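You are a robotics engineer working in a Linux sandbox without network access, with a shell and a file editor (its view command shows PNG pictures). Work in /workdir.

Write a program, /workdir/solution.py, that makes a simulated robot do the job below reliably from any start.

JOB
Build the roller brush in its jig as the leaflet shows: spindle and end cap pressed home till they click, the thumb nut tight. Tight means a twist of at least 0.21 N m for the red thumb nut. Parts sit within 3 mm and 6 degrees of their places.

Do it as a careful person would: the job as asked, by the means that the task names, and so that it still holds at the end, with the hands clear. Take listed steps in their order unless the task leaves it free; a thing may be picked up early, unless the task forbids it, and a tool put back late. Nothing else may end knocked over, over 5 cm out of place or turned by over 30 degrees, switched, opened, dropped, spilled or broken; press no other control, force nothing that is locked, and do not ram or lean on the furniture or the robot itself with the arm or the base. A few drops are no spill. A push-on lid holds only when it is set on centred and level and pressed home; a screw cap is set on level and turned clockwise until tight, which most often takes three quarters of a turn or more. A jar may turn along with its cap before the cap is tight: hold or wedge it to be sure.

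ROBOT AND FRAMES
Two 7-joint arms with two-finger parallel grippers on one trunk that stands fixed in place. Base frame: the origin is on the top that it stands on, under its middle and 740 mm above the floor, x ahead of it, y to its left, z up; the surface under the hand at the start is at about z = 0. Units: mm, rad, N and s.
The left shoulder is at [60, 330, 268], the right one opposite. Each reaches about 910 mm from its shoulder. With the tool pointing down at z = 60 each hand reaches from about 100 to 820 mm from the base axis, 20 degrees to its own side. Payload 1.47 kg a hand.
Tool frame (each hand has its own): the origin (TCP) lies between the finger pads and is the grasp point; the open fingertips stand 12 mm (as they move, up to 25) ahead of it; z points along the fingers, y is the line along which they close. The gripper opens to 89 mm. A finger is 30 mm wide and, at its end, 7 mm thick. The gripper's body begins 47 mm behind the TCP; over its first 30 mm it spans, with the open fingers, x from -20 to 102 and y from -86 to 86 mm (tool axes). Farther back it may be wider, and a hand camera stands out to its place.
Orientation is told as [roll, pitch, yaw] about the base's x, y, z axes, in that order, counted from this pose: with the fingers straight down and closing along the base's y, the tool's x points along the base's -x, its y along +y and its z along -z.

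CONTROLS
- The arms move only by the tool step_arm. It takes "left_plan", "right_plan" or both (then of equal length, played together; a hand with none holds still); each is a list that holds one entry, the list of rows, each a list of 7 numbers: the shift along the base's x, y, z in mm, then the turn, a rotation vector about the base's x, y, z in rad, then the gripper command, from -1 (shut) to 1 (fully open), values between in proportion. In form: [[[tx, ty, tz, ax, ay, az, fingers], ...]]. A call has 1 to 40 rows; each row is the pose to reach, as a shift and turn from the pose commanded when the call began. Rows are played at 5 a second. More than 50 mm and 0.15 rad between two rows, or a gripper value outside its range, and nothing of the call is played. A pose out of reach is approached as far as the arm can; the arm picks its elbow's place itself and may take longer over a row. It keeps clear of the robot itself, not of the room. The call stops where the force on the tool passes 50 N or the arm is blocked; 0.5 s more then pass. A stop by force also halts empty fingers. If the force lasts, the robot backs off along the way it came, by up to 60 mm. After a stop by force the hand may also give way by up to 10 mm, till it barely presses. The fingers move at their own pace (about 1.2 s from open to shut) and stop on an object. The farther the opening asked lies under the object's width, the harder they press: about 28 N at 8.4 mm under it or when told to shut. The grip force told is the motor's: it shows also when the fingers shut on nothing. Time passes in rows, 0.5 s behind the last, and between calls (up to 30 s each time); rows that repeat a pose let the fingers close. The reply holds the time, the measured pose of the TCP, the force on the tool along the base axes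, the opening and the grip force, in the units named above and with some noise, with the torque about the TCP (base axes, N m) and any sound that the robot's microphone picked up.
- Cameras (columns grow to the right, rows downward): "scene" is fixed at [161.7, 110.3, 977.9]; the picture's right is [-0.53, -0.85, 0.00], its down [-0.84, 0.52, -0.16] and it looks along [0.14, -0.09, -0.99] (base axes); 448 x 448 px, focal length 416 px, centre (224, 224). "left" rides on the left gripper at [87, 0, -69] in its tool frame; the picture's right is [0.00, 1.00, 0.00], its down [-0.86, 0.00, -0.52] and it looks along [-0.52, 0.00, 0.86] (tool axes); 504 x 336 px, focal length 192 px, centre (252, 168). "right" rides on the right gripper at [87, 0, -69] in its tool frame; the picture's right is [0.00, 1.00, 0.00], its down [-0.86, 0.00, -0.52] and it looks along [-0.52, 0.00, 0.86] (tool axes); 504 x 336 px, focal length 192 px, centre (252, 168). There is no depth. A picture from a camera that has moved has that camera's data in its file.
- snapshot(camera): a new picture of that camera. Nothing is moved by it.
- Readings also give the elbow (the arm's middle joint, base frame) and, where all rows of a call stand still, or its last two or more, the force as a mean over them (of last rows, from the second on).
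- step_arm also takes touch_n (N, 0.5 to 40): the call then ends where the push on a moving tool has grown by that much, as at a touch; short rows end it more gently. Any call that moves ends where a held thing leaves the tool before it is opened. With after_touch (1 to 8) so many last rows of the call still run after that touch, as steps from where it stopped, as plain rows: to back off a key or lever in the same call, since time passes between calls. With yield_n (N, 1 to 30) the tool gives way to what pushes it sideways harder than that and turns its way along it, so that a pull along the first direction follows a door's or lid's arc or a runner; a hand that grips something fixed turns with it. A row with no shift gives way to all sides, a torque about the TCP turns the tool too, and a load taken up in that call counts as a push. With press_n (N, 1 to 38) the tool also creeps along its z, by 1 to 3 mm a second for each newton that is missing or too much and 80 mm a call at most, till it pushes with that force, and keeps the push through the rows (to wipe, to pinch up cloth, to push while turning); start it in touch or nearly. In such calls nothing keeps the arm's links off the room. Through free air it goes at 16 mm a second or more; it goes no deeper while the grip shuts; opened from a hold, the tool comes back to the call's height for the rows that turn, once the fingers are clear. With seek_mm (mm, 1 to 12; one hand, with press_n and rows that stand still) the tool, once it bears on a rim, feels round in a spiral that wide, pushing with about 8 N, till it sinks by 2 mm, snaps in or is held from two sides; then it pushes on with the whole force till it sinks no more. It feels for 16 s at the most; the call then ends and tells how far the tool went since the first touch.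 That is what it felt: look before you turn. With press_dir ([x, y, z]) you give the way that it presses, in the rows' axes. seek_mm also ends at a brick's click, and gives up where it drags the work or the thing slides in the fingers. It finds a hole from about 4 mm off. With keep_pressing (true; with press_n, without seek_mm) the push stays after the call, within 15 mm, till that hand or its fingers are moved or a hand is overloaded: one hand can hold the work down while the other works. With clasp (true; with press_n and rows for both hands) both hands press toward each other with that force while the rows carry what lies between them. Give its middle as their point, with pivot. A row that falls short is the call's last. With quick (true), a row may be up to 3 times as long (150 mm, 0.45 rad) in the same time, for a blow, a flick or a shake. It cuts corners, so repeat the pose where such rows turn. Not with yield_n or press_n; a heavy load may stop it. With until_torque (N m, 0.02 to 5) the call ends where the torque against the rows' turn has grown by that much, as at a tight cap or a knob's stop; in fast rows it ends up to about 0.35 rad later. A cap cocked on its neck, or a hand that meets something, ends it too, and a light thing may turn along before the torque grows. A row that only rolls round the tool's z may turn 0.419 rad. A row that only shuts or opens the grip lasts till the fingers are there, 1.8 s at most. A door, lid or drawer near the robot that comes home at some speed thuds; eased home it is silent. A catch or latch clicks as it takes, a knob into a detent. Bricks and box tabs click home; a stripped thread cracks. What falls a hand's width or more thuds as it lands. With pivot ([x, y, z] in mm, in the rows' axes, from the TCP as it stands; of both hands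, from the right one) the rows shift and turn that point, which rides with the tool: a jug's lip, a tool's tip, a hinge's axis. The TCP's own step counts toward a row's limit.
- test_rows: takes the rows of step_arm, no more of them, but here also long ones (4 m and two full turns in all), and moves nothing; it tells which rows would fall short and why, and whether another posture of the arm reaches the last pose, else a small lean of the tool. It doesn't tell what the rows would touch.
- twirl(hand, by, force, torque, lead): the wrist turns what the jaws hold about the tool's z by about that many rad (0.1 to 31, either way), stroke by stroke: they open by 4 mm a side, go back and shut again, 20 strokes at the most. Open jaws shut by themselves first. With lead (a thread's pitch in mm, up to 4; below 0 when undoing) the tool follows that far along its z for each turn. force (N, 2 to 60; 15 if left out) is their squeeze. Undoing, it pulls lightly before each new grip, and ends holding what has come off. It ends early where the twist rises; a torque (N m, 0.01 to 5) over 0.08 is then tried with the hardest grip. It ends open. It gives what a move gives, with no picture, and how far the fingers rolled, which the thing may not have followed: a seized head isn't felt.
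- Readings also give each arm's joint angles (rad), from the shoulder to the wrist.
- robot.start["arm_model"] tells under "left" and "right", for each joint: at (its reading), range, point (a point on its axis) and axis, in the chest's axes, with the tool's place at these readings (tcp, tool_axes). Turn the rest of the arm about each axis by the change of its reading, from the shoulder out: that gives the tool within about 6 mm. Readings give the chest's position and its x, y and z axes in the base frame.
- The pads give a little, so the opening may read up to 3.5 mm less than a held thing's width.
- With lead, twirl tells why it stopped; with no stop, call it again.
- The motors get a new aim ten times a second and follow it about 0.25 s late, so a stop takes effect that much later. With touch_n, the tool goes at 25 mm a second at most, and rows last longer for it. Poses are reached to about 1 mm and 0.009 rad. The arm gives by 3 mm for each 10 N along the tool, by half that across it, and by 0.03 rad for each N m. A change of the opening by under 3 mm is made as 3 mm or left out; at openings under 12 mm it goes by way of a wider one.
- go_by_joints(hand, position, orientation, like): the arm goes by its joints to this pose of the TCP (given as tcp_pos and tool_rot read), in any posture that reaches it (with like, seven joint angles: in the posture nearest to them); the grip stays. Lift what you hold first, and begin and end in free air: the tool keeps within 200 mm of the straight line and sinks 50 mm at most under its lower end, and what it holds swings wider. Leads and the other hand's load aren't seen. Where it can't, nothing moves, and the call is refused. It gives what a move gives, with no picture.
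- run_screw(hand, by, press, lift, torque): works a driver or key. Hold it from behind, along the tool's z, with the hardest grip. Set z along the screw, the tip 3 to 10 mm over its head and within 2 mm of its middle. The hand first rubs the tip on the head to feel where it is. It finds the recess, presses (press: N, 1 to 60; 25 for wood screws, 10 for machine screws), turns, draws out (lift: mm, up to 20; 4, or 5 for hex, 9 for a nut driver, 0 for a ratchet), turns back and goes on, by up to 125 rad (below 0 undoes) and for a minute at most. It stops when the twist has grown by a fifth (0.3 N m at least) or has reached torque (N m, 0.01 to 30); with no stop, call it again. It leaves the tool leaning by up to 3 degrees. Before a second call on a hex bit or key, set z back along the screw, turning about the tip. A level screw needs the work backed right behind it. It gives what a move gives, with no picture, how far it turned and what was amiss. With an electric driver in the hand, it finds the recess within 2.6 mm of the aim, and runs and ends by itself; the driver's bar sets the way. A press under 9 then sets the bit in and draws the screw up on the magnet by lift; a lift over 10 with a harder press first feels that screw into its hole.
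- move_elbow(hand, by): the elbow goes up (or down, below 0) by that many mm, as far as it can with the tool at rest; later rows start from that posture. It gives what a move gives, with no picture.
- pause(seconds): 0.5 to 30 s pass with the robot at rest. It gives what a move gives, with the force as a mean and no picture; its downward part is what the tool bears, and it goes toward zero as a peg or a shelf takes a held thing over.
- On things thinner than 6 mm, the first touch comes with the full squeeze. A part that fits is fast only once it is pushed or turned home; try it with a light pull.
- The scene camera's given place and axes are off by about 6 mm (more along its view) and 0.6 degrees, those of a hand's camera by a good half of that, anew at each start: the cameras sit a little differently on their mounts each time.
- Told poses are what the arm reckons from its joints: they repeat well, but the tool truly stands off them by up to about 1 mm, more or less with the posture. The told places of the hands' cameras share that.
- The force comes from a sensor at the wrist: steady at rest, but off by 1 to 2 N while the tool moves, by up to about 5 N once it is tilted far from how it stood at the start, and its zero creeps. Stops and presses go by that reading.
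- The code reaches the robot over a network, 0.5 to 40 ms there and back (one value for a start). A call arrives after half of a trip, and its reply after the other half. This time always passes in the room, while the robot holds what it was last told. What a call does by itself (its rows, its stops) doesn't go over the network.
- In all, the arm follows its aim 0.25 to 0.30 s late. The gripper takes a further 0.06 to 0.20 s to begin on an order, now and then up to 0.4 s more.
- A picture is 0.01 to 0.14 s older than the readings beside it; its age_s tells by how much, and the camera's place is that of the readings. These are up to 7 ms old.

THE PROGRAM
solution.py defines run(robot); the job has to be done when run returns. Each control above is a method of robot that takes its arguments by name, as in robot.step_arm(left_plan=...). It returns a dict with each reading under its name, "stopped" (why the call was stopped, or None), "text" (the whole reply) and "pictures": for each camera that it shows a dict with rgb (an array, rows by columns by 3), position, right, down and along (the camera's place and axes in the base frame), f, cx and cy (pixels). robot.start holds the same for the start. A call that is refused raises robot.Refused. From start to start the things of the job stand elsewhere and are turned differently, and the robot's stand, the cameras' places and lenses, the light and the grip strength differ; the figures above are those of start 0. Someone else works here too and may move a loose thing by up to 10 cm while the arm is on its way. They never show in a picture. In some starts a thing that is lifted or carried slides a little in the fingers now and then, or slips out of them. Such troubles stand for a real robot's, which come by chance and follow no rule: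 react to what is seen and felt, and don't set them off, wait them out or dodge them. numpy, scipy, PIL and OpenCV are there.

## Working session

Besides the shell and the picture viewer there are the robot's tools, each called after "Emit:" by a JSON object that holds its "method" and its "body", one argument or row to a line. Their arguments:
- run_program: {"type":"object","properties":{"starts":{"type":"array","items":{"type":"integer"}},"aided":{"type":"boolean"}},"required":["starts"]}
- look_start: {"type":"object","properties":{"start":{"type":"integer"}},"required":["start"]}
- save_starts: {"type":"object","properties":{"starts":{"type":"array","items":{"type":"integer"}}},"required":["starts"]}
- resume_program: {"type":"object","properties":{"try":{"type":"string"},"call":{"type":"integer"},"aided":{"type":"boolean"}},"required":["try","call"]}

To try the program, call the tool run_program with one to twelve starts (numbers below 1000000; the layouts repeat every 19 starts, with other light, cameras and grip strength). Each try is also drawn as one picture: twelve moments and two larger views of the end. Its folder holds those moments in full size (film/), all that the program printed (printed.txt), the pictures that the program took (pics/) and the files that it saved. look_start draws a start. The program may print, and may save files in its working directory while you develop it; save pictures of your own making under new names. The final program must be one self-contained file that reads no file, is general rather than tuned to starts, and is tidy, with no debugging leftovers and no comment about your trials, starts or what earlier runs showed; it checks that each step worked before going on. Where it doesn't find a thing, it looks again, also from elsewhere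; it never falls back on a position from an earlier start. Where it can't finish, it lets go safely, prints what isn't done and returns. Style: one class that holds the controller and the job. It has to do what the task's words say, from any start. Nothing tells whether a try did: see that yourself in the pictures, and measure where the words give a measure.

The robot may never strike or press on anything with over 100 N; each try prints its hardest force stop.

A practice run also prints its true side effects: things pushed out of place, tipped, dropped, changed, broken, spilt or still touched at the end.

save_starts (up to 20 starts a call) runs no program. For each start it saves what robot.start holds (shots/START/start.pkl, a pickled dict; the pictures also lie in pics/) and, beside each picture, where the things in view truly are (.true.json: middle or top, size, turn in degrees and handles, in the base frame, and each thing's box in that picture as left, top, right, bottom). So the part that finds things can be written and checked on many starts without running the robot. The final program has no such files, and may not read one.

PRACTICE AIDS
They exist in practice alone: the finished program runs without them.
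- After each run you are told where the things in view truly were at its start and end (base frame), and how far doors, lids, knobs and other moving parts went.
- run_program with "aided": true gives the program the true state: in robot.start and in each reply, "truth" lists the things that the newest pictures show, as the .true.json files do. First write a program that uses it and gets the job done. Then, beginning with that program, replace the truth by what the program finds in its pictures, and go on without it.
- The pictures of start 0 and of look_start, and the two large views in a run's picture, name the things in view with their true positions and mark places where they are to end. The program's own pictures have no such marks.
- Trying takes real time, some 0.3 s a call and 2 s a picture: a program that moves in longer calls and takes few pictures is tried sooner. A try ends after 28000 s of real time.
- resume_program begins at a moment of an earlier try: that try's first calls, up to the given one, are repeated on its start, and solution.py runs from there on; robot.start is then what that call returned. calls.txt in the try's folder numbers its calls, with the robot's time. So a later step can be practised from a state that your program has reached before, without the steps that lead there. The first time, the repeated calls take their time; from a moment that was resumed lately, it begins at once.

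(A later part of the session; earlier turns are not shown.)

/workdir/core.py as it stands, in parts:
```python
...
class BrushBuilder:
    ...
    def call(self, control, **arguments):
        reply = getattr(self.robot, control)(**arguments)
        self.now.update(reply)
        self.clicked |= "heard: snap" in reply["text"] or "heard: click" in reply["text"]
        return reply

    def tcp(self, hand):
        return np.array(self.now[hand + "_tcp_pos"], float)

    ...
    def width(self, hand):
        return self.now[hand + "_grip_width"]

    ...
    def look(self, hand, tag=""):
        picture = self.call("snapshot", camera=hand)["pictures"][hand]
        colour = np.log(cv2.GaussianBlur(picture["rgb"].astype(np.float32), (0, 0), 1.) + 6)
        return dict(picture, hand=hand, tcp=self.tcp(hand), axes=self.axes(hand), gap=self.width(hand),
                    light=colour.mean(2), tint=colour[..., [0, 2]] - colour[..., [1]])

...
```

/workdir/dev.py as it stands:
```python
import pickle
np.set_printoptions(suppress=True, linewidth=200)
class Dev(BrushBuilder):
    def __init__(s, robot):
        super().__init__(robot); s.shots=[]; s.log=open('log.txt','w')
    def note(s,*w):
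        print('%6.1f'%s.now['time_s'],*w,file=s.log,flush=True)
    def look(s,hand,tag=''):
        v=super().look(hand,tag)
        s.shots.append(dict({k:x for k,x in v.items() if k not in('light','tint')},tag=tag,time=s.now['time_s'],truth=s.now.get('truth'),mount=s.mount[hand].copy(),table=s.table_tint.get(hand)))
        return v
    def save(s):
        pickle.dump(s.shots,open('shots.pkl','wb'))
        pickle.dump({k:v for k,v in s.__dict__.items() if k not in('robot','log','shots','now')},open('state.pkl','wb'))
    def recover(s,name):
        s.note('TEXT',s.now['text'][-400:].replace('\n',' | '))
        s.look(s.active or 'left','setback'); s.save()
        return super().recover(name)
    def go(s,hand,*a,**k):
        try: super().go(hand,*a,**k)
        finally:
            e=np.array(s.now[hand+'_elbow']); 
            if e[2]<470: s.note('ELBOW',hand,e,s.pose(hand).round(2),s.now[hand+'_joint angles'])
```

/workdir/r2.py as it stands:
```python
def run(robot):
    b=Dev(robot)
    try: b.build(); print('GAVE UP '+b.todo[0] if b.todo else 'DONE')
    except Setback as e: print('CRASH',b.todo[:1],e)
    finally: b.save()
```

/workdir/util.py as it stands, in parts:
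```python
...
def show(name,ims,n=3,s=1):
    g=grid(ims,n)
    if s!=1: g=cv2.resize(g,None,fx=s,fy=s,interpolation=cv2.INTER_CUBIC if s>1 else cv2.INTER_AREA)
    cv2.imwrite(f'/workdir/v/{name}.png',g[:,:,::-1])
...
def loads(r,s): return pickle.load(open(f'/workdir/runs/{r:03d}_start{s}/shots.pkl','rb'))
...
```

Emit:
{"method": "resume_program", "body": {
  "try": "026_start40",
  "call": 90
}}

```text
start 40: the program ran to its end; ended at 200 s after 42 calls; force stops 4, the hardest at 51 N; side effects: none; picture: runs/032_start40/film.png
truly, at the start (base frame, mm): guard disc middle [263.0, 64.0, 4.0], turned -144.0 degrees; green bristle ring middle [321.0, 282.0, 10.0], turned 74.0 degrees; brush spacer middle [290.0, -90.0, 5.0], turned 62.0 degrees; blue bristle ring middle [326.0, 168.0, 10.0], turned 40.0 degrees; brush spacer middle [168.0, -21.0, 5.0], turned 152.0 degrees; orange fin ring middle [417.0, 168.0, 10.0], turned 68.0 degrees; brush spacer middle [287.0, -277.0, 5.0], turned 132.0 degrees; blue bristle ring middle [106.0, 178.0, 10.0], turned -112.0 degrees; brush spacer middle [356.0, -123.0, 5.0], turned -136.0 degrees; green bristle ring middle [446.0, 274.0, 10.0], turned 74.0 degrees; guard disc middle [483.0, 12.0, 4.0], turned 72.0 degrees; ball bearing middle [430.0, -178.0, 40.0], turned -90.0 degrees; brush spindle middle [430.0, -238.0, 112.0], turned -90.0 degrees; red thumb nut middle [463.0, -63.0, 6.0], turned -54.0 degrees; black end cap middle [258.0, -187.0, 10.0], turned -27.0 degrees; dip tube middle [465.0, -350.0, 71.0], turned -90.0 degrees
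truly, at the end (base frame, mm): guard disc middle [263.0, 64.0, 4.0], turned -144.0 degrees; green bristle ring middle [321.0, 282.0, 10.0], turned 74.0 degrees; brush spacer middle [290.0, -90.0, 5.0], turned 62.0 degrees; blue bristle ring middle [326.0, 168.0, 10.0], turned 40.0 degrees; brush spacer middle [168.0, -21.0, 5.0], turned 152.0 degrees; orange fin ring middle [417.0, 168.0, 10.0], turned 68.0 degrees; brush spacer middle [287.0, -277.0, 5.0], turned 132.0 degrees; blue bristle ring middle [106.0, 178.0, 10.0], turned -112.0 degrees; brush spacer middle [356.0, -123.0, 5.0], turned -136.0 degrees; green bristle ring middle [446.0, 274.0, 10.0], turned 74.0 degrees; guard disc middle [483.0, 12.0, 4.0], turned 72.0 degrees; ball bearing middle [431.0, -178.0, 40.0], turned -90.0 degrees; brush spindle middle [431.0, -239.0, 112.0], turned -90.0 degrees; red thumb nut middle [463.0, -63.0, 6.0], turned -54.0 degrees; black end cap middle [258.0, -187.0, 10.0], turned -27.0 degrees; dip tube middle [408.0, -350.0, 71.0], turned -90.0 degrees
```

```bash
cd /workdir && grep -v stopped runs/032*/log.txt | cut -c1-120
```

```text
 150.4 foot [ 430.3 -237.4  193.4] 12.0
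 151.7 press 8 [-0.  0.] [ 430.8 -237.8  193.5] [-1.9  1.   7.8] False
 153.1 press 14 [-0.8  0.6] [ 430.9 -236.6  193.6] [-2.1  0.7 13.2] False
 154.4 press 20 [-0.9 -0.7] [ 431.5 -236.9  193.4] [-3.6  1.1 20.4] False
 155.7 press 25 [-1.7 -0.3] [ 430.9 -236.4  193.3] [-2.9  0.8 24.8] False
 157.1 press 30 [-1.  -0.9] [ 431.  -237.4  193.2] [-4.4  1.6 30.8] False
 158.4 press 35 [-1.4  0.2] [ 430.5 -237.3  193.2] [-3.5  1.6 35.5] False
 159.8 press 38 [-0.7  0.1] [ 430.5 -237.   193.1] [-3.5  1.5 37.1] False
 161.1 press 38 [-0.7 -0.2] [ 430.2 -236.7  193.1] [-3.1  1.1 38.6] False
 163.4 unloaded [ 431.3 -237.   193. ] [-1.   0.3  1.4] False
 166.4 tap [-0.8  0.7] [ 430.6 -236.9  193. ]
 169.4 tap [ 0.1 -1.5] [ 430.6 -239.6  193.1]
 172.4 tap [1.2 1.5] [ 431.4 -236.5  193.2]
 175.4 tap [-2.2 -0.4] [ 428.3 -238.1  193.1]
 178.4 tap [ 2.1 -1.3] [ 432.4 -239.4  193.3]
 183.6 tap [-0.7  2.6] [ 429.3 -235.   171.6]
 185.7 press 8 [-0.1  0.2] [ 429.8 -235.9  171.5] [-2.2  0.1  8.1] False
 187.0 press 14 [-0.7 -0.4] [ 430.4 -236.3  171.6] [-3.4  0.4 13.9] False
 188.3 press 20 [-1.5  0.1] [ 430.1 -235.9  171.6] [-3.2 -0.2 18.9] False
 189.7 press 25 [-1.2 -0.4] [ 430.  -236.2  171.6] [-3.  -0.2 23.7] False
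 191.0 press 30 [-1.1 -0.1] [ 430.1 -236.3  171.6] [-3.7 -0.5 29.1] False
 192.3 press 35 [-1.3 -0.1] [ 429.9 -236.3  171.5] [-4.  -0.3 34.1] False
 193.7 press 38 [-1.1 -0. ] [ 429.6 -236.8  171.4] [-3.7 -0.1 37.3] False
 195.0 press 38 [-0.8  0.5] [ 429.5 -236.4  171.4] [-4.  -0.5 37.3] False
 197.6 unloaded [ 430.4 -236.2  171.3] [-1.   0.2  1.4] False
 198.7 released spindle [ 431.1 -236.3  171.7] []
```

```bash
cd /workdir && cat core.py dev.py r2.py > solution.py && cp core.py old/core_033.py
```

```text
(no output)
```

Emit:
{"method": "run_program", "body": {
  "starts": [59,71,58,61,62,66,68,70,74,60],
  "aided": true
}}

```text
start 59: the program ran to its end; ended at 641 s after 342 calls; force stops 0; side effects: none; picture: runs/033_start59/film.png
truly, at the start (base frame, mm): guard disc middle [263.0, 64.0, 4.0], turned -144.0 degrees; green bristle ring middle [321.0, 282.0, 10.0], turned 74.0 degrees; brush spacer middle [290.0, -90.0, 5.0], turned 62.0 degrees; blue bristle ring middle [326.0, 168.0, 10.0], turned 40.0 degrees; brush spacer middle [168.0, -21.0, 5.0], turned 152.0 degrees; orange fin ring middle [417.0, 168.0, 10.0], turned 68.0 degrees; brush spacer middle [287.0, -277.0, 5.0], turned 132.0 degrees; brush spacer middle [356.0, -123.0, 5.0], turned -136.0 degrees; green bristle ring middle [446.0, 274.0, 10.0], turned 74.0 degrees; guard disc middle [483.0, 12.0, 4.0], turned 72.0 degrees; ball bearing middle [430.0, -178.0, 40.0], turned -90.0 degrees; brush spindle middle [430.0, -238.0, 112.0], turned -90.0 degrees; red thumb nut middle [463.0, -63.0, 6.0], turned -54.0 degrees; black end cap middle [258.0, -187.0, 10.0], turned -27.0 degrees; dip tube middle [408.0, -350.0, 71.0], turned -90.0 degrees; dip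 tube middle [465.0, -350.0, 71.0], turned -90.0 degrees
truly, at the end (base frame, mm): guard disc middle [360.0, 10.0, 39.0], turned -143.0 degrees; green bristle ring middle [360.0, 10.0, 53.0], turned 90.0 degrees; brush spacer middle [360.0, 11.0, 68.0], turned 60.0 degrees; blue bristle ring middle [360.0, 10.0, 83.0], turned 31.0 degrees; brush spacer middle [360.0, 10.0, 128.0], turned 151.0 degrees; orange fin ring middle [360.0, 10.0, 113.0], turned 96.0 degrees; brush spacer middle [360.0, 10.0, 158.0], turned 138.0 degrees; blue bristle ring middle [360.0, 10.0, 143.0], turned -90.0 degrees; brush spacer middle [360.0, 10.0, 98.0], turned -136.0 degrees; green bristle ring middle [360.0, 10.0, 173.0], turned 90.0 degrees; guard disc middle [360.0, 10.0, 187.0], turned 71.0 degrees; ball bearing middle [360.0, 10.0, 206.0], turned -90.0 degrees; brush spindle middle [360.0, 10.0, 114.0], turned -90.0 degrees; red thumb nut middle [360.0, 10.0, 197.0], turned -72.0 degrees; black end cap middle [360.0, 10.0, 215.0], turned -27.0 degrees; dip tube middle [408.0, -350.0, 71.0], turned -90.0 degrees
DONE

start 71: the program ran to its end; ended at 1628 s after 784 calls; force stops 0; side effects: none; picture: runs/033_start71/film.png
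truly, at the start (base frame, mm): guard disc middle [143.0, 619.0, 4.0], turned -66.0 degrees; green bristle ring middle [174.0, 439.0, 10.0], turned -109.0 degrees; brush spacer middle [136.0, 143.0, 5.0], turned -64.0 degrees; blue bristle ring middle [385.0, 421.0, 10.0], turned 134.0 degrees; brush spacer middle [476.0, 274.0, 5.0], turned 102.0 degrees; orange fin ring middle [270.0, 496.0, 10.0], turned 81.0 degrees; brush spacer middle [231.0, 206.0, 5.0], turned 20.0 degrees; blue bristle ring middle [481.0, 382.0, 10.0], turned -69.0 degrees; brush spacer middle [493.0, 210.0, 5.0], turned 106.0 degrees; green bristle ring middle [551.0, 604.0, 10.0], turned -111.0 degrees; guard disc middle [429.0, 577.0, 4.0], turned 109.0 degrees; ball bearing middle [361.0, 108.0, 40.0], turned -103.0 degrees; brush spindle middle [348.0, 50.0, 112.0], turned -103.0 degrees; red thumb nut middle [182.0, 212.0, 6.0], turned -2.0 degrees; black end cap middle [261.0, 342.0, 10.0], turned 24.0 degrees; dip tube middle [465.0, -50.0, 71.0], turned -90.0 degrees
truly, at the end (base frame, mm): guard disc middle [360.0, 310.0, 187.0], turned -66.0 degrees; green bristle ring middle [360.0, 310.0, 53.0], turned -90.0 degrees; brush spacer middle [360.0, 310.0, 158.0], turned -10.0 degrees; blue bristle ring middle [360.0, 310.0, 83.0], turned 145.0 degrees; brush spacer middle [360.0, 310.0, 68.0], turned 120.0 degrees; orange fin ring middle [360.0, 310.0, 113.0], turned 87.0 degrees; brush spacer middle [360.0, 310.0, 98.0], turned 61.0 degrees; blue bristle ring middle [360.0, 310.0, 143.0], turned -151.0 degrees; brush spacer middle [360.0, 310.0, 128.0], turned 134.0 degrees; green bristle ring middle [360.0, 310.0, 173.0], turned -90.0 degrees; guard disc middle [360.0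, 310.0, 39.0], turned 116.0 degrees; ball bearing middle [361.0, 108.0, 40.0], turned -103.0 degrees; red thumb nut middle [360.0, 310.0, 198.0], turned 125.0 degrees; black end cap middle [261.0, 342.0, 10.0], turned 24.0 degrees; peg board middle [410.0, -595.0, 26.0], turned -90.0 degrees; blue neck ring middle [255.0, -254.0, 5.0], turned -90.0 degrees
Setback: the nut didn't get tight.
Setback: no nut is to be seen.
Setback: no nut is to be seen.
Setback: no nut is to be seen.
Setback: no nut is to be seen.
Setback: no nut is to be seen.
GAVE UP nut

start 58: the program ran to its end; ended at 688 s after 377 calls; force stops 0; side effects: none; picture: runs/033_start58/film.png
truly, at the start (base frame, mm): guard disc middle [269.0, 216.0, 4.0], turned 66.0 degrees; green bristle ring middle [37.0, 203.0, 10.0], turned -142.0 degrees; brush spacer middle [445.0, -161.0, 5.0], turned 17.0 degrees; blue bristle ring middle [184.0, 312.0, 10.0], turned -96.0 degrees; brush spacer middle [155.0, 224.0, 5.0], turned 139.0 degrees; orange fin ring middle [396.0, 195.0, 10.0], turned -1.0 degrees; brush spacer middle [233.0, 36.0, 5.0], turned -124.0 degrees; blue bristle ring middle [391.0, 401.0, 10.0], turned 94.0 degrees; brush spacer middle [264.0, -81.0, 5.0], turned -117.0 degrees; green bristle ring middle [303.0, 372.0, 10.0], turned -11.0 degrees; guard disc middle [416.0, 54.0, 4.0], turned 47.0 degrees; ball bearing middle [353.0, -33.0, 40.0], turned -92.0 degrees; brush spindle middle [350.0, -93.0, 112.0], turned -92.0 degrees; red thumb nut middle [99.0, 112.0, 6.0], turned 10.0 degrees; black end cap middle [205.0, -51.0, 10.0], turned 79.0 degrees; roller brush leaflet middle [600.0, 32.0, 133.0], turned -93.0 degrees
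truly, at the end (base frame, mm): guard disc middle [310.0, 110.0, 39.0], turned 55.0 degrees; green bristle ring middle [310.0, 110.0, 173.0], turned -32.0 degrees; blue bristle ring middle [310.0, 110.0, 83.0], turned -92.0 degrees; orange fin ring middle [310.0, 110.0, 113.0], turned 31.0 degrees; blue bristle ring middle [310.0, 110.0, 143.0], turned 89.0 degrees; green bristle ring middle [310.0, 110.0, 53.0], turned -23.0 degrees; guard disc middle [310.0, 110.0, 187.0], turned 40.0 degrees; ball bearing middle [310.0, 110.0, 206.0], turned -92.0 degrees; brush spindle middle [310.0, 110.0, 114.0], turned -90.0 degrees; black end cap middle [310.0, 110.0, 215.0], turned 67.0 degrees; blue bottle middle [290.0, -340.0, 61.0], turned -90.0 degrees; green bottle middle [370.0, -340.0, 61.0], turned -90.0 degrees; dip tube middle [358.0, -250.0, 71.0], turned -90.0 degrees; yellow bottle middle [450.0, -340.0, 61.0], turned -90.0 degrees; dip tube middle [415.0, -250.0, 71.0], turned -90.0 degrees; blue neck ring middle [205.0, -454.0, 5.0], turned -90.0 degrees
DONE

start 61: the program ran to its end; ended at 966 s after 652 calls; force stops 0; side effects: none; picture: runs/033_start61/film.png
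truly, at the start (base frame, mm): guard disc middle [391.0, 324.0, 4.0], turned -33.0 degrees; green bristle ring middle [61.0, 76.0, 10.0], turned 180.0 degrees; brush spacer middle [154.0, 193.0, 5.0], turned -177.0 degrees; brush spacer middle [210.0, 291.0, 5.0], turned -19.0 degrees; orange fin ring middle [480.0, 431.0, 10.0], turned -157.0 degrees; brush spacer middle [79.0, 170.0, 5.0], turned 149.0 degrees; blue bristle ring middle [172.0, 87.0, 10.0], turned 93.0 degrees; brush spacer middle [132.0, 0.0, 5.0], turned -4.0 degrees; green bristle ring middle [217.0, 392.0, 10.0], turned -31.0 degrees; guard disc middle [343.0, 74.0, 4.0], turned -11.0 degrees; ball bearing middle [323.0, -23.0, 40.0], turned -93.0 degrees; brush spindle middle [320.0, -83.0, 112.0], turned -93.0 degrees; red thumb nut middle [371.0, 199.0, 6.0], turned 30.0 degrees; black end cap middle [314.0, 159.0, 10.0], turned -91.0 degrees; dip tube middle [422.0, -200.0, 71.0], turned -90.0 degrees; dip tube middle [365.0, -200.0, 71.0], turned -90.0 degrees
truly, at the end (base frame, mm): guard disc middle [260.0, 160.0, 186.0], turned -32.0 degrees; green bristle ring middle [260.0, 160.0, 53.0], turned -86.0 degrees; blue bristle ring middle [260.0, 160.0, 142.0], turned 30.0 degrees; brush spacer middle [260.0, 160.0, 98.0], turned 4.0 degrees; orange fin ring middle [260.0, 160.0, 113.0], turned -149.0 degrees; brush spacer middle [260.0, 160.0, 127.0], turned 145.0 degrees; blue bristle ring middle [260.0, 160.0, 83.0], turned 90.0 degrees; green bristle ring middle [260.0, 160.0, 172.0], turned -91.0 degrees; guard disc middle [260.0, 160.0, 39.0], turned -26.0 degrees; ball bearing middle [323.0, -23.0, 40.0], turned -93.0 degrees; brush spindle middle [260.0, 160.0, 114.0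], turned -90.0 degrees; red thumb nut middle [361.0, 146.0, 6.0], turned 32.0 degrees; black end cap middle [375.0, 153.0, 17.0], turned -54.0 degrees; sprayer leaflet middle [569.0, -500.0, 133.0], turned -90.0 degrees; green bottle middle [320.0, -290.0, 61.0], turned -90.0 degrees; yellow bottle middle [400.0, -290.0, 61.0], turned -90.0 degrees
Setback: the fingers didn't close on the nut.
Setback: the fingers didn't close on the nut.
Setback: the fingers didn't close on the nut.
Setback: the fingers didn't close on the nut.
Setback: the fingers didn't close on the nut.
Setback: the fingers didn't close on the nut.
GAVE UP nut

start 62: the program ran to its end; ended at 732 s after 382 calls; force stops 0; side effects: none; picture: runs/033_start62/film.png
truly, at the start (base frame, mm): guard disc middle [421.0, 442.0, 4.0], turned 151.0 degrees; green bristle ring middle [304.0, 458.0, 10.0], turned -169.0 degrees; brush spacer middle [322.0, 71.0, 5.0], turned 97.0 degrees; brush spacer middle [296.0, -11.0, 5.0], turned 178.0 degrees; orange fin ring middle [346.0, 188.0, 10.0], turned 22.0 degrees; brush spacer middle [342.0, 284.0, 5.0], turned -118.0 degrees; blue bristle ring middle [206.0, 256.0, 10.0], turned -122.0 degrees; brush spacer middle [118.0, -37.0, 5.0], turned 70.0 degrees; green bristle ring middle [231.0, 24.0, 10.0], turned 81.0 degrees; guard disc middle [164.0, 417.0, 4.0], turned 45.0 degrees; ball bearing middle [370.0, -5.0, 40.0], turned -90.0 degrees; brush spindle middle [370.0, -65.0, 112.0], turned -90.0 degrees; red thumb nut middle [119.0, 58.0, 6.0], turned 120.0 degrees; black end cap middle [164.0, -189.0, 10.0], turned 121.0 degrees; dip tube middle [422.0, -200.0, 71.0], turned -90.0 degrees; sprayer leaflet middle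 [569.0, -500.0, 133.0], turned -90.0 degrees
truly, at the end (base frame, mm): guard disc middle [260.0, 160.0, 39.0], turned 154.0 degrees; green bristle ring middle [260.0, 160.0, 173.0], turned -149.0 degrees; brush spacer middle [260.0, 160.0, 68.0], turned 87.0 degrees; blue bristle ring middle [260.0, 160.0, 83.0], turned 30.0 degrees; brush spacer middle [260.0, 160.0, 128.0], turned 178.0 degrees; orange fin ring middle [260.0, 160.0, 113.0], turned 30.0 degrees; brush spacer middle [260.0, 160.0, 98.0], turned -118.0 degrees; blue bristle ring middle [260.0, 160.0, 143.0], turned -153.0 degrees; brush spacer middle [260.0, 160.0, 158.0], turned 36.0 degrees; green bristle ring middle [260.0, 160.0, 53.0], turned 91.0 degrees; guard disc middle [260.0, 160.0, 187.0], turned -19.0 degrees; red thumb nut middle [260.0, 160.0, 197.0], turned 107.0 degrees; black end cap middle [260.0, 160.0, 215.0], turned 154.0 degrees; sprayer leaflet middle [569.0, -500.0, 133.0], turned -90.0 degrees; yellow bottle middle [400.0, -290.0, 61.0], turned -90.0 degrees; dip tube middle [308.0, -200.0, 71.0], turned -90.0 degrees
DONE

start 66: the program ran to its end; ended at 767 s after 413 calls; force stops 0; side effects: none; picture: runs/033_start66/film.png
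truly, at the start (base frame, mm): guard disc middle [321.0, 521.0, 4.0], turned 153.0 degrees; green bristle ring middle [108.0, 449.0, 10.0], turned -16.0 degrees; brush spacer middle [417.0, 79.0, 5.0], turned -146.0 degrees; blue bristle ring middle [197.0, 474.0, 10.0], turned 178.0 degrees; orange fin ring middle [340.0, 434.0, 10.0], turned 173.0 degrees; brush spacer middle [283.0, -126.0, 5.0], turned 152.0 degrees; blue bristle ring middle [342.0, 174.0, 10.0], turned -5.0 degrees; brush spacer middle [150.0, 41.0, 5.0], turned -90.0 degrees; green bristle ring middle [320.0, 276.0, 10.0], turned -150.0 degrees; guard disc middle [202.0, -85.0, 4.0], turned -159.0 degrees; ball bearing middle [370.0, -5.0, 40.0], turned -90.0 degrees; brush spindle middle [370.0, -65.0, 112.0], turned -90.0 degrees; red thumb nut middle [273.0, -24.0, 6.0], turned 134.0 degrees; black end cap middle [212.0, 25.0, 10.0], turned -180.0 degrees; dip tube middle [422.0, -200.0, 71.0], turned -90.0 degrees; sprayer leaflet middle [569.0, -500.0, 133.0], turned -90.0 degrees
truly, at the end (base frame, mm): guard disc middle [260.0, 160.0, 187.0], turned 151.0 degrees; green bristle ring middle [260.0, 160.0, 173.0], turned -91.0 degrees; brush spacer middle [260.0, 160.0, 98.0], turned -153.0 degrees; blue bristle ring middle [260.0, 160.0, 143.0], turned 149.0 degrees; brush spacer middle [260.0, 160.0, 128.0], turned 171.0 degrees; orange fin ring middle [260.0, 160.0, 113.0], turned -151.0 degrees; brush spacer middle [260.0, 160.0, 158.0], turned -172.0 degrees; blue bristle ring middle [260.0, 160.0, 83.0], turned -31.0 degrees; brush spacer middle [260.0, 161.0, 68.0], turned -88.0 degrees; green bristle ring middle [260.0, 160.0, 53.0], turned -145.0 degrees; guard disc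 middle [260.0, 160.0, 39.0], turned -140.0 degrees; red thumb nut middle [260.0, 160.0, 197.0], turned -20.0 degrees; black end cap middle [260.0, 160.0, 215.0], turned -166.0 degrees; sprayer leaflet middle [569.0, -500.0, 133.0], turned -90.0 degrees; green bottle middle [320.0, -290.0, 61.0], turned -90.0 degrees; yellow bottle middle [400.0, -290.0, 61.0], turned -90.0 degrees
Setback: the left hand didn't get down to the orange.
DONE

start 68: the program ran to its end; ended at 712 s after 373 calls; force stops 0; side effects: none; picture: runs/033_start68/film.png
truly, at the start (base frame, mm): guard disc middle [400.0, 60.0, 4.0], turned 79.0 degrees; green bristle ring middle [324.0, 281.0, 10.0], turned 65.0 degrees; brush spacer middle [69.0, -241.0, 5.0], turned -147.0 degrees; blue bristle ring middle [23.0, 183.0, 10.0], turned 2.0 degrees; brush spacer middle [261.0, -142.0, 5.0], turned -36.0 degrees; orange fin ring middle [327.0, 423.0, 10.0], turned -7.0 degrees; brush spacer middle [434.0, -236.0, 5.0], turned -82.0 degrees; blue bristle ring middle [218.0, 109.0, 10.0], turned 123.0 degrees; brush spacer middle [116.0, 60.0, 5.0], turned -26.0 degrees; green bristle ring middle [359.0, 173.0, 10.0], turned 173.0 degrees; guard disc middle [327.0, -63.0, 4.0], turned -24.0 degrees; ball bearing middle [420.0, -105.0, 40.0], turned -90.0 degrees; brush spindle middle [420.0, -165.0, 112.0], turned -90.0 degrees; red thumb nut middle [206.0, -169.0, 6.0], turned -149.0 degrees; black end cap middle [321.0, -189.0, 10.0], turned -84.0 degrees; dip tube middle [358.0, -300.0, 71.0], turned -90.0 degrees
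truly, at the end (base frame, mm): guard disc middle [310.0, 60.0, 39.0], turned 79.0 degrees; green bristle ring middle [310.0, 60.0, 173.0], turned 90.0 degrees; blue bristle ring middle [310.0, 60.0, 143.0], turned 90.0 degrees; orange fin ring middle [310.0, 60.0, 113.0], turned -30.0 degrees; blue bristle ring middle [310.0, 60.0, 83.0], turned 152.0 degrees; green bristle ring middle [310.0, 60.0, 53.0], turned 153.0 degrees; guard disc middle [310.0, 60.0, 187.0], turned -24.0 degrees; ball bearing middle [310.0, 60.0, 206.0], turned -89.0 degrees; brush spindle middle [310.0, 60.0, 114.0], turned -90.0 degrees; red thumb nut middle [310.0, 60.0, 197.0], turned 173.0 degrees; black end cap middle [310.0, 60.0, 215.0], turned -80.0 degrees; blue bottle middle [290.0, -390.0, 61.0], turned -90.0 degrees; green bottle middle [370.0, -390.0, 61.0], turned -90.0 degrees; dip tube middle [358.0, -300.0, 71.0], turned -90.0 degrees; dip tube middle [415.0, -300.0, 71.0], turned -90.0 degrees; yellow bottle middle [450.0, -390.0, 61.0], turned -90.0 degrees
DONE

start 70: the program ran to its end; ended at 759 s after 417 calls; force stops 0; side effects: none; picture: runs/033_start70/film.png
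truly, at the start (base frame, mm): guard disc middle [442.0, 136.0, 4.0], turned -135.0 degrees; brush spacer middle [425.0, -233.0, 5.0], turned 87.0 degrees; blue bristle ring middle [306.0, 145.0, 10.0], turned 8.0 degrees; brush spacer middle [233.0, -30.0, 5.0], turned -4.0 degrees; orange fin ring middle [351.0, 51.0, 10.0], turned 146.0 degrees; brush spacer middle [480.0, 5.0, 5.0], turned 84.0 degrees; blue bristle ring middle [209.0, -200.0, 10.0], turned -3.0 degrees; green bristle ring middle [272.0, 300.0, 10.0], turned -51.0 degrees; guard disc middle [316.0, -146.0, 4.0], turned 158.0 degrees; ball bearing middle [409.0, -77.0, 40.0], turned -70.0 degrees; brush spindle middle [429.0, -133.0, 112.0], turned -70.0 degrees; red thumb nut middle [181.0, -342.0, 6.0], turned -150.0 degrees; black end cap middle [443.0, -322.0, 10.0], turned 109.0 degrees; spindle block middle [421.0, -110.0, 21.0], turned -70.0 degrees; roller brush leaflet middle [620.0, -37.0, 133.0], turned -90.0 degrees; dip tube middle [358.0, -400.0, 71.0], turned -90.0 degrees
truly, at the end (base frame, mm): guard disc middle [310.0, -40.0, 187.0], turned -135.0 degrees; green bristle ring middle [310.0, -40.0, 53.0], turned -150.0 degrees; brush spacer middle [310.0, -40.0, 128.0], turned 84.0 degrees; blue bristle ring middle [310.0, -40.0, 83.0], turned 31.0 degrees; brush spacer middle [310.0, -40.0, 68.0], turned 6.0 degrees; orange fin ring middle [310.0, -40.0, 113.0], turned 152.0 degrees; brush spacer middle [310.0, -40.0, 98.0], turned 87.0 degrees; blue bristle ring middle [310.0, -40.0, 143.0], turned 29.0 degrees; brush spacer middle [310.0, -40.0, 158.0], turned 100.0 degrees; green bristle ring middle [310.0, -40.0, 173.0], turned -31.0 degrees; guard disc middle [310.0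, -40.0, 39.0], turned 149.0 degrees; ball bearing middle [310.0, -40.0, 206.0], turned -97.0 degrees; brush spindle middle [310.0, -40.0, 114.0], turned -91.0 degrees; red thumb nut middle [310.0, -40.0, 197.0], turned -129.0 degrees; black end cap middle [310.0, -40.0, 215.0], turned 113.0 degrees; dip tube middle [358.0, -400.0, 71.0], turned -90.0 degrees
Setback: the fingers didn't close on the spacer.
DONE

start 74: the program ran to its end; ended at 747 s after 411 calls; force stops 0; side effects: none; picture: runs/033_start74/film.png
truly, at the start (base frame, mm): guard disc middle [340.0, 302.0, 4.0], turned 46.0 degrees; green bristle ring middle [143.0, 68.0, 10.0], turned -52.0 degrees; brush spacer middle [460.0, 23.0, 5.0], turned -158.0 degrees; brush spacer middle [270.0, -285.0, 5.0], turned -155.0 degrees; orange fin ring middle [431.0, 158.0, 10.0], turned -113.0 degrees; brush spacer middle [346.0, -280.0, 5.0], turned 47.0 degrees; blue bristle ring middle [234.0, -149.0, 10.0], turned 91.0 degrees; brush spacer middle [246.0, -59.0, 5.0], turned 8.0 degrees; green bristle ring middle [262.0, 126.0, 10.0], turned -138.0 degrees; guard disc middle [133.0, -86.0, 4.0], turned -114.0 degrees; ball bearing middle [453.0, -139.0, 40.0], turned -87.0 degrees; brush spindle middle [456.0, -199.0, 112.0], turned -87.0 degrees; red thumb nut middle [328.0, 57.0, 6.0], turned -3.0 degrees; black end cap middle [157.0, -188.0, 10.0], turned -34.0 degrees; spindle block middle [455.0, -174.0, 21.0], turned -87.0 degrees; roller brush leaflet middle [619.0, -40.0, 133.0], turned -90.0 degrees
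truly, at the end (base frame, mm): guard disc middle [310.0, -40.0, 187.0], turned 46.0 degrees; green bristle ring middle [310.0, -40.0, 173.0], turned -32.0 degrees; brush spacer middle [310.0, -40.0, 98.0], turned -163.0 degrees; blue bristle ring middle [310.0, -40.0, 143.0], turned -150.0 degrees; brush spacer middle [310.0, -40.0, 158.0], turned -156.0 degrees; orange fin ring middle [310.0, -40.0, 113.0], turned -90.0 degrees; brush spacer middle [310.0, -40.0, 128.0], turned 47.0 degrees; blue bristle ring middle [310.0, -40.0, 83.0], turned 89.0 degrees; brush spacer middle [310.0, -40.0, 68.0], turned -1.0 degrees; green bristle ring middle [310.0, -40.0, 53.0], turned -149.0 degrees; guard disc middle [310.0, -40.0, 39.0], turned -121.0 degrees; red thumb nut middle [310.0, -40.0, 197.0], turned -65.0 degrees; black end cap middle [310.0, -40.0, 215.0], turned -32.0 degrees; dip tube middle [358.0, -400.0, 71.0], turned -90.0 degrees; dip tube middle [415.0, -400.0, 71.0], turned -90.0 degrees; blue bottle middle [290.0, -490.0, 61.0], turned -90.0 degrees
Setback: the fingers didn't close on the blue.
DONE

start 60: the program ran to its end; ended at 720 s after 376 calls; force stops 0; side effects: none; picture: runs/033_start60/film.png
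truly, at the start (base frame, mm): guard disc middle [107.0, 189.0, 4.0], turned 105.0 degrees; green bristle ring middle [247.0, 484.0, 10.0], turned -125.0 degrees; brush spacer middle [220.0, 25.0, 5.0], turned 15.0 degrees; blue bristle ring middle [421.0, 303.0, 10.0], turned 52.0 degrees; brush spacer middle [438.0, 135.0, 5.0], turned -152.0 degrees; orange fin ring middle [514.0, 315.0, 10.0], turned 17.0 degrees; brush spacer middle [419.0, 193.0, 5.0], turned 153.0 degrees; blue bristle ring middle [513.0, 181.0, 10.0], turned -137.0 degrees; brush spacer middle [335.0, 315.0, 5.0], turned -166.0 degrees; green bristle ring middle [329.0, 443.0, 10.0], turned -98.0 degrees; guard disc middle [517.0, 73.0, 4.0], turned 87.0 degrees; ball bearing middle [455.0, -16.0, 40.0], turned -79.0 degrees; brush spindle middle [466.0, -75.0, 112.0], turned -79.0 degrees; red thumb nut middle [340.0, -54.0, 6.0], turned 121.0 degrees; black end cap middle [282.0, 57.0, 10.0], turned 1.0 degrees; dip tube middle [465.0, -200.0, 71.0], turned -90.0 degrees
truly, at the end (base frame, mm): guard disc middle [360.0, 161.0, 187.0], turned 121.0 degrees; green bristle ring middle [360.0, 160.0, 173.0], turned -150.0 degrees; brush spacer middle [360.0, 160.0, 158.0], turned 40.0 degrees; blue bristle ring middle [360.0, 160.0, 83.0], turned 30.0 degrees; brush spacer middle [360.0, 160.0, 68.0], turned -160.0 degrees; orange fin ring middle [360.0, 160.0, 113.0], turned 30.0 degrees; brush spacer middle [360.0, 160.0, 98.0], turned -124.0 degrees; blue bristle ring middle [360.0, 160.0, 143.0], turned -89.0 degrees; brush spacer middle [360.0, 160.0, 128.0], turned -162.0 degrees; green bristle ring middle [360.0, 160.0, 53.0], turned -92.0 degrees; guard disc middle [360.0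, 160.0, 39.0], turned -23.0 degrees; red thumb nut middle [360.0, 160.0, 197.0], turned 85.0 degrees; black end cap middle [360.0, 160.0, 215.0], turned 1.0 degrees; blue neck ring middle [255.0, -404.0, 5.0], turned -90.0 degrees; blue bottle middle [340.0, -290.0, 61.0], turned -90.0 degrees; green bottle middle [420.0, -290.0, 61.0], turned -90.0 degrees
DONE
```

```bash
cd /workdir && grep -B34 -m1 SETBACK runs/033_start71/log.txt | grep -v " spots \| fit \| stopped " | cut -c1-230; echo; grep -E "plan|aside|gripped (nut|cap)|released (nut|cap)|SETBACK" runs/033_start61/log.txt | sed -n '1,5p'; grep -B12 -A6 -m1 SETBACK runs/033_start61/log.txt | grep -v TEXT| cut -c1-200;  grep -E "gripped nut|spots nut" runs/033_start61/log.txt | cut -c1-150; grep -B7 -m1 SETBACK runs/033_start66/log.txt | cut -c1-220
```

```text
 595.9 aim [0.52 0.13]
 596.7 aim [-0.58 -0.07]
 660.0 twirl None [360.95392503 309.84503818 204.19894827] 18.326 7
 661.4 aim [-0.86 -0.39]
 662.2 aim [0.14 0.01]
 722.4 twirl None [360.6152323  309.72237452 205.29762393] 15.708 6
 723.8 aim [-0.52 -0.27]
 724.5 aim [-0.42 -0.37]
 725.3 aim [ 0.38 -0.37]
 726.0 aim [0.38 1.03]
 726.8 aim [-0.62 -0.37]
 771.9 twirl it turns too hard, or the strokes slip, at about 0.10 N m [360.7599994 309.7434446 206.4002232] 6.51 5
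 773.2 aim [-0.66 -0.35]
 774.0 aim [ 0.54 -0.25]
 774.8 aim [-0.71  0.56]
 775.5 aim [0.53 0.01]
 776.3 aim [ 0.54 -0.05]
 839.0 twirl None [360.86019363 309.52546945 206.39804559] 18.326 7
 840.6 aim [-0.87  0.03]
 841.3 aim [ 0.33 -0.07]
 900.7 twirl None [360.91886367 309.66036557 206.60137546] 15.708 6
 902.1 aim [-0.83 -0.21]
 902.8 aim [-0.83 -0.11]
 903.6 aim [-0.13  0.09]
 963.5 twirl None [360.77090783 309.38785177 208.00666784] 15.708 6
 964.9 aim [-0.68  0.07]
 965.6 aim [-0.78 -0.13]
 966.4 aim [0.22 0.17]
1026.6 twirl None [360.75453435 309.14643243 209.31065404] 15.708 6
1027.9 aim [-0.76  0.71]
1028.7 aim [-0.96 -0.59]
1029.5 aim [0.02 0.99]
1030.2 aim [ 0.48 -0.16]
1031.0 aim [ 0.44 -0.29]
1031.7 SETBACK the nut didn't get tight

  99.7 plan left [315.   160.    28.76   0.06   0.  ] turn 0.6 room 0.2 cost 0.2
 112.8 gripped cap 31.9 [ 0.07 -0.64 31.  ] [313.   159.9   31.     0.06  -0.  ]
 112.8 plan left [370.   140.    28.76   0.8    0.  ] turn 1.3 room 15.7 cost -3.9
 112.8 aside [370. 140.   0.]
 119.5 released cap [370.  139.3  43.1] []
 543.5 spots blue []
 543.5 spots orange []
 543.5 spots nut [(0.7, [362.0, 140.0])]
 543.5 spots disc [(0.6, [505.0, -35.0]), (0.52, [502.0, 105.0]), (0.5, [505.0, 352.0]), (0.42, [502.0, 190.0]), (0.41, [505.0, -325.0])]
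 543.5 spots cap [(0.92, [382.0, 155.0]), (0.46, [298.0, -368.0]), (0.39, [255.0, -375.0]), (0.35, [350.0, -378.0])]
 543.5 spots spacer [(0.74, [385.0, 135.0]), (0.51, [352.0, -385.0]), (0.5, [300.0, -365.0]), (0.45, [248.0, -382.0]), (0.41, [368.0, -460.0])]
 543.5 map [320.         -60.           4.71238898] [('nut', [362.0, 140.0]), ('cap', [382.0, 155.0])]
 552.1 ELBOW right [ -61.2 -539.   442.1] [ 330.1 -499.4  340.1   -1.2    0. ] [-2.251, 1.068, 2.353, 2.143, -0.695, 1.836, -1.719]
 552.1 plan left [362.5  140.    27.92   0.61   0.  ] turn 1.2 room 0.9 cost 0.2
 555.5 spots nut [(0.62, [360.0, 142.0])]
 555.5 fit [364.   143.84] off [4.   1.34] r 4.36 yaw 0.0 score 0.53 res 0.233
 559.4 gripped nut 32.3 [ 0.43 -0.2  27.5 ] [364.3  144.4   27.5    0.61   0.  ]
 562.5 SETBACK the fingers didn't close on the nut
 569.2 ELBOW left [-74.  506.9 466.9] [331.2 499.6 339.6   1.2   0. ] [0.754, -0.962, -0.773, 2.162, -0.616, 1.74, -1.817]
 587.6 ELBOW right [  32.1 -567.9  443.9] [ 295.2  -364.8   340.4    -0.4     0.45] [-1.857, 1.044, 2.257, 2.08, -0.354, 2.051, -2.075]
 593.0 spots green []
 593.0 spots blue []
 593.0 spots orange []
  31.2 spots nut [(0.82, [372.0, 200.0])]
  99.7 spots nut [(0.84, [372.0, 200.0])]
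 519.2 spots nut []
 519.2 spots nut []
 543.5 spots nut [(0.7, [362.0, 140.0])]
 555.5 spots nut [(0.62, [360.0, 142.0])]
 559.4 gripped nut 32.3 [ 0.43 -0.2  27.5 ] [364.3  144.4   27.5    0.61   0.  ]
 593.0 spots nut [(0.78, [362.0, 140.0])]
 601.4 spots nut [(0.63, [360.0, 142.0])]
 605.7 gripped nut 30.9 [-0.59 -0.56 27.7 ] [362.   145.4   27.7    0.35   0.  ]
 641.1 spots nut [(0.79, [362.0, 140.0])]
 649.5 spots nut [(0.64, [360.0, 142.0])]
 653.7 gripped nut 30.9 [-1.26  0.51 27.2 ] [359.9  143.7   27.2    0.35   0.  ]
 686.0 spots nut [(0.75, [362.0, 140.0])]
 700.3 spots nut []
 700.3 spots nut []
 725.6 spots nut [(0.72, [360.0, 140.0])]
 740.1 spots nut []
 740.1 spots nut []
 766.4 spots nut [(0.78, [362.0, 140.0])]
 779.6 spots nut []
 779.6 spots nut []
 807.3 spots nut [(0.82, [362.0, 140.0])]
 820.5 spots nut [(0.6, [360.0, 145.0])]
 824.4 gripped nut 30.9 [ 1.3  -0.97 27.29] [361.7  145.5   27.3    0.43  -0.  ]
 853.9 spots nut [(0.76, [360.0, 140.0])]
 861.8 spots nut [(0.64, [358.0, 145.0])]
 866.1 gripped nut 31.3 [-0.12 -0.35 28.5 ] [360.1  145.6   28.5    0.35   0.  ]
 898.8 spots nut [(0.72, [360.0, 142.0])]
 912.8 spots nut []
 912.8 spots nut []
 939.1 spots nut [(0.76, [362.0, 140.0])]
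 950.9 spots nut [(0.61, [358.0, 145.0])]
 955.1 gripped nut 30.9 [ 0.07  0.69 27.9 ] [361.2  146.1   27.9    0.43   0.  ]
 224.4 lowered spacer [259.4 159.4 155.1] 154.8 [0.1 2.  0. ]
 225.6 released spacer [258.4 159.1 181. ] []
 227.1 shows spacer 93 0.93
 231.6 plan left [340.   435.    26.4    1.53   0.  ] turn 1.2 room 40.2 cost -3.5
 234.5 spots orange [(0.91, [340.0, 432.0])]
 234.5 fit [339.77 433.47] off [-0.23  0.97] r 6.07 yaw 53.8 score 1.16 res 0.076
 237.2 stopped stopped in row 1 (left hand): the force on the tool changed by as much as was asked; the commanded p [341.3 433.2  39.7] [0.1, -0.9, 1.2] [0.07, -0.03, 0.01]
 238.1 SETBACK the left hand didn't get down to the orange
```

```bash
cd /workdir && grep -A14 "gripped nut" runs/033_start71/log.txt | grep -v " fit \| aim " | cut -c1-230; grep -h " twirl " runs/033_start{59,58,60}/log.txt | cut -c1-200; grep -B3 -A22 "released cap" runs/033_start61/log.txt | head -8| cut -c1-200; python3 -c "
from util import *
S=loads(33,61)
prev={}
for s in S:
    t=s['truth']; t=t['things'] if isinstance(t,dict) else t
    for x in t:
        if x['name'] in('red thumb nut','black end cap'):
            k=(x['centre'],x['tilt'])
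            if prev.get(x['name'])!=k: print(s['time'],s['tag'],x['name'],k); prev[x['name']]=k
A=[s for s in S if s['tag']=='sight nut'][:2]
B=[s for s in loads(33,71) if s['tag'] in('held nut','setback')][:2]
for s in B:
    t=s['truth']; t=t['things'] if isinstance(t,dict) else t
    print([x for x in t if 'nut' in x['name']])
show('a',[s['rgb'] for s in A+B],2,1.3)
"
```

```text
 402.7 gripped nut 27.3 [-14.98   0.33  28.64] [181.8  211.6   32.3    0.22   0.45]
 402.7 plan left [249.23 159.64  31.97   0.44   0.45] turn 1.2 room 16.8 cost 4.9
 402.7 aside [250. 160.   0.]
 408.1 stopped stopped in row 1 (left hand): the force on the tool changed by as much as was asked; the commanded p [249.  159.7  32. ] [-0.4, -0.1, 1.5] [-0.02, -0.04, 0.0]
 409.3 released nut [249.  159.8  31.9] []
 410.4 plan left [250.   160.    27.92   0.44   0.  ] turn 1.2 room 32.1 cost -4.0
 413.8 spots nut [(0.72, [252.0, 160.0])]
 418.1 gripped nut 26.8 [ 0.32  1.44 27.9 ] [251.2  158.4   27.9    0.44   0.  ]
 421.4 inspect nut 0.0 26.8
 427.5 stopped stopped in row 1 (left hand): the force on the tool changed by as much as was asked; the commanded p [360.7 309.2 246. ] [0.3, 1.7, 0.2] [-0.03, -0.04, 0.0]
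 427.5 lowered nut [360.4 309.  218.1] 188 [0.3 1.7 0.2]
 431.6 stopped stopped in row 3 (left hand): it sank and bears again, or is held from two sides; the commanded pose [361.3 310.3 225.8] [-0.7, 0.9, 0.9] [-0.1, -0.09, -0.01]
 431.6 seek [360.91593562 310.01376223 197.90159791] stopped in row 3 (left hand): it sank and bears again, or is held from two sides; the commanded pose is now the measured one False
 495.4 twirl None [360.4048603  310.12025525 198.60115363] 17.453 7
 441.9 twirl None [359.5788146    9.81340367 193.70242181] 16.406 6
 509.0 twirl None [359.92832893   9.7891743  191.00227585] 15.708 6
 549.8 twirl the twist at the wrist rose to the torque asked for [359.67982355   9.8421702  189.00086384] 5.376 4
 566.1 twirl the twist at the wrist rose to the torque asked for [359.79543056   9.8063694  191.90069126] 0.017 2
 509.9 twirl None [309.521409   108.82831923 193.70832653] 20.42 7
 573.7 twirl None [309.79800491 109.01412893 190.99783108] 15.708 6
 602.5 twirl the twist at the wrist rose to the torque asked for [310.01205781 110.317033   191.09470237] 1.902 3
 619.1 twirl the twist at the wrist rose to the torque asked for [309.86004408 110.08996782 191.69470237] 0.017 2
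 540.0 twirl None [360.85586781 160.98465863 193.80548844] 20.769 7
 607.2 twirl None [360.3013772  160.25211617 190.7031901 ] 15.708 6
 635.8 twirl the twist at the wrist rose to the torque asked for [359.93301533 159.93577773 190.5031901 ] 1.466 3
 650.2 twirl the twist at the wrist rose to the torque asked for [360.33392427 159.36192863 192.30185936] 0.017 2
 112.8 plan left [370.   140.    28.76   0.8    0.  ] turn 1.3 room 15.7 cost -3.9
 112.8 aside [370. 140.   0.]
 118.4 stopped stopped in row 1 (left hand): the force on the tool changed by as much as was asked; the commanded p [370.1 139.2  43.2] [0.1, 0.3, 0.5] [-0.04, 0.0, 0.0]
 119.5 released cap [370.  139.3  43.1] []
 120.7 plan left [320.  -81.  178.1  -0.    0. ] turn 1.0 room 29.0 cost -3.9
 123.7 fit [319.07 -83.02] off [-4.93 -2.02] r 13.05 yaw 60.0 score 0.29 res 0.061
 127.1 fit [319.43 -82.86] off [0.36 0.16] r 13.09 yaw 0.0 score 0.37 res 0.047
 128.5 gripped spindle 12.0 [  0.63  -0.42 172.4 ] [319.2 -83.3 178.4   0.   -0. ]
13.2 survey red thumb nut ([371.0, 199.0, 6.0], 0)
13.2 survey black end cap ([314.0, 159.0, 10.0], 0)
123.7 sight spindle red thumb nut ([364.0, 143.0, 6.0], 0)
123.7 sight spindle black end cap ([380.0, 149.0, 17.0], 35)
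562.5 setback red thumb nut ([362.0, 145.0, 6.0], 0)
562.5 setback black end cap ([377.0, 151.0, 17.0], 37)
656.0 setback red thumb nut ([362.0, 144.0, 6.0], 0)
656.0 setback black end cap ([377.0, 150.0, 17.0], 36)
826.8 setback red thumb nut ([361.0, 145.0, 6.0], 0)
826.8 setback black end cap ([376.0, 151.0, 17.0], 37)
868.2 setback red thumb nut ([361.0, 146.0, 6.0], 0)
868.2 setback black end cap ([376.0, 152.0, 17.0], 37)
[{'name': 'red thumb nut', 'centre': [359.0, 310.0, 246.0], 'size': [28.0, 28.0, 12.0], 'yaw': 38.0, 'tilt': 0, 'foot_top_z': [240.0, 253.0]}]
[{'name': 'red thumb nut', 'centre': [360.0, 310.0, 198.0], 'size': [28.0, 28.0, 12.0], 'yaw': 125.0, 'tilt': 0, 'foot_top_z': [192.0, 204.0]}]
```

View /workdir/v/a.png

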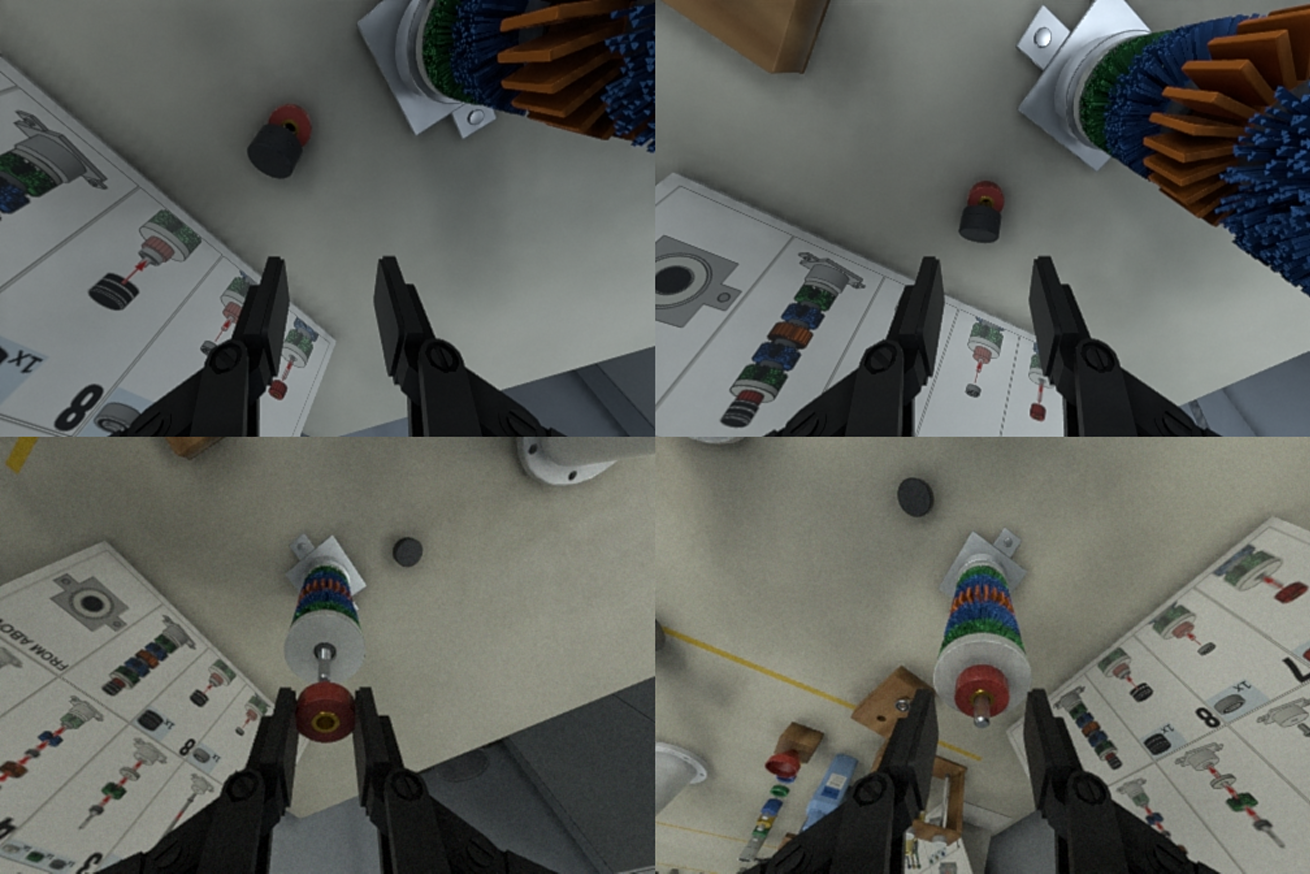

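```bash
cd /workdir && grep -A12 " 495.4 twirl" runs/033_start71/log.txt | cut -c1-200; grep -n twirl runs/033_start71/calls.txt | head -3; cat > t3.py <<'E'
import sys
def run(robot):
    b=Dev(robot); h='left'; b.active=h; b.gap[h]=16
    def rep(tag):
        b.look(h); t=b.now['truth']; t=t['things'] if isinstance(t,dict) else t
        print(tag,b.now['time_s'],b.tcp(h),np.round(b.now[h+'_tool_rot'],3),b.width(h),b.now[h+'_ft_force'],b.now[h+'_torque'],[(x['foot_top_z'],x['yaw'],x['tilt']) for x in t if 'nut' in x['name']])
    rep('start')
    for k in range(6):
        r=b.call('twirl',hand=h,by=5,force=15,torque=.3,lead=1.25); print(r['stopped'],r['fingers rolled'],r['strokes']); rep('tw')
E
cat core.py dev.py t3.py > solution.py
```

```text
 495.4 twirl None [360.4048603  310.12025525 198.60115363] 17.453 7
 496.1 aim [-0.31 -0.67]
 496.9 aim [-0.51  0.43]
 497.6 aim [-0.11 -0.87]
 498.4 aim [-0.25  0.47]
 499.2 aim [0.99 0.63]
 563.6 twirl the grip shut on nothing [361.57118754 308.44275386 201.70007062] 12.566 5
 564.9 aim [-1.48  1.01]
 565.7 aim [ 0.32 -0.19]
 566.4 aim [ 0.32 -0.09]
 592.3 twirl it turns too hard, or the strokes slip, at about 0.11 N m [360.56968663 309.61923321 201.70193271] 3.368 4
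 593.6 aim [-0.48 -0.17]
 594.4 aim [-0.48 -0.17]
294:294 495.4 s twirl
301:301 563.6 s twirl
305:305 592.3 s twirl
```

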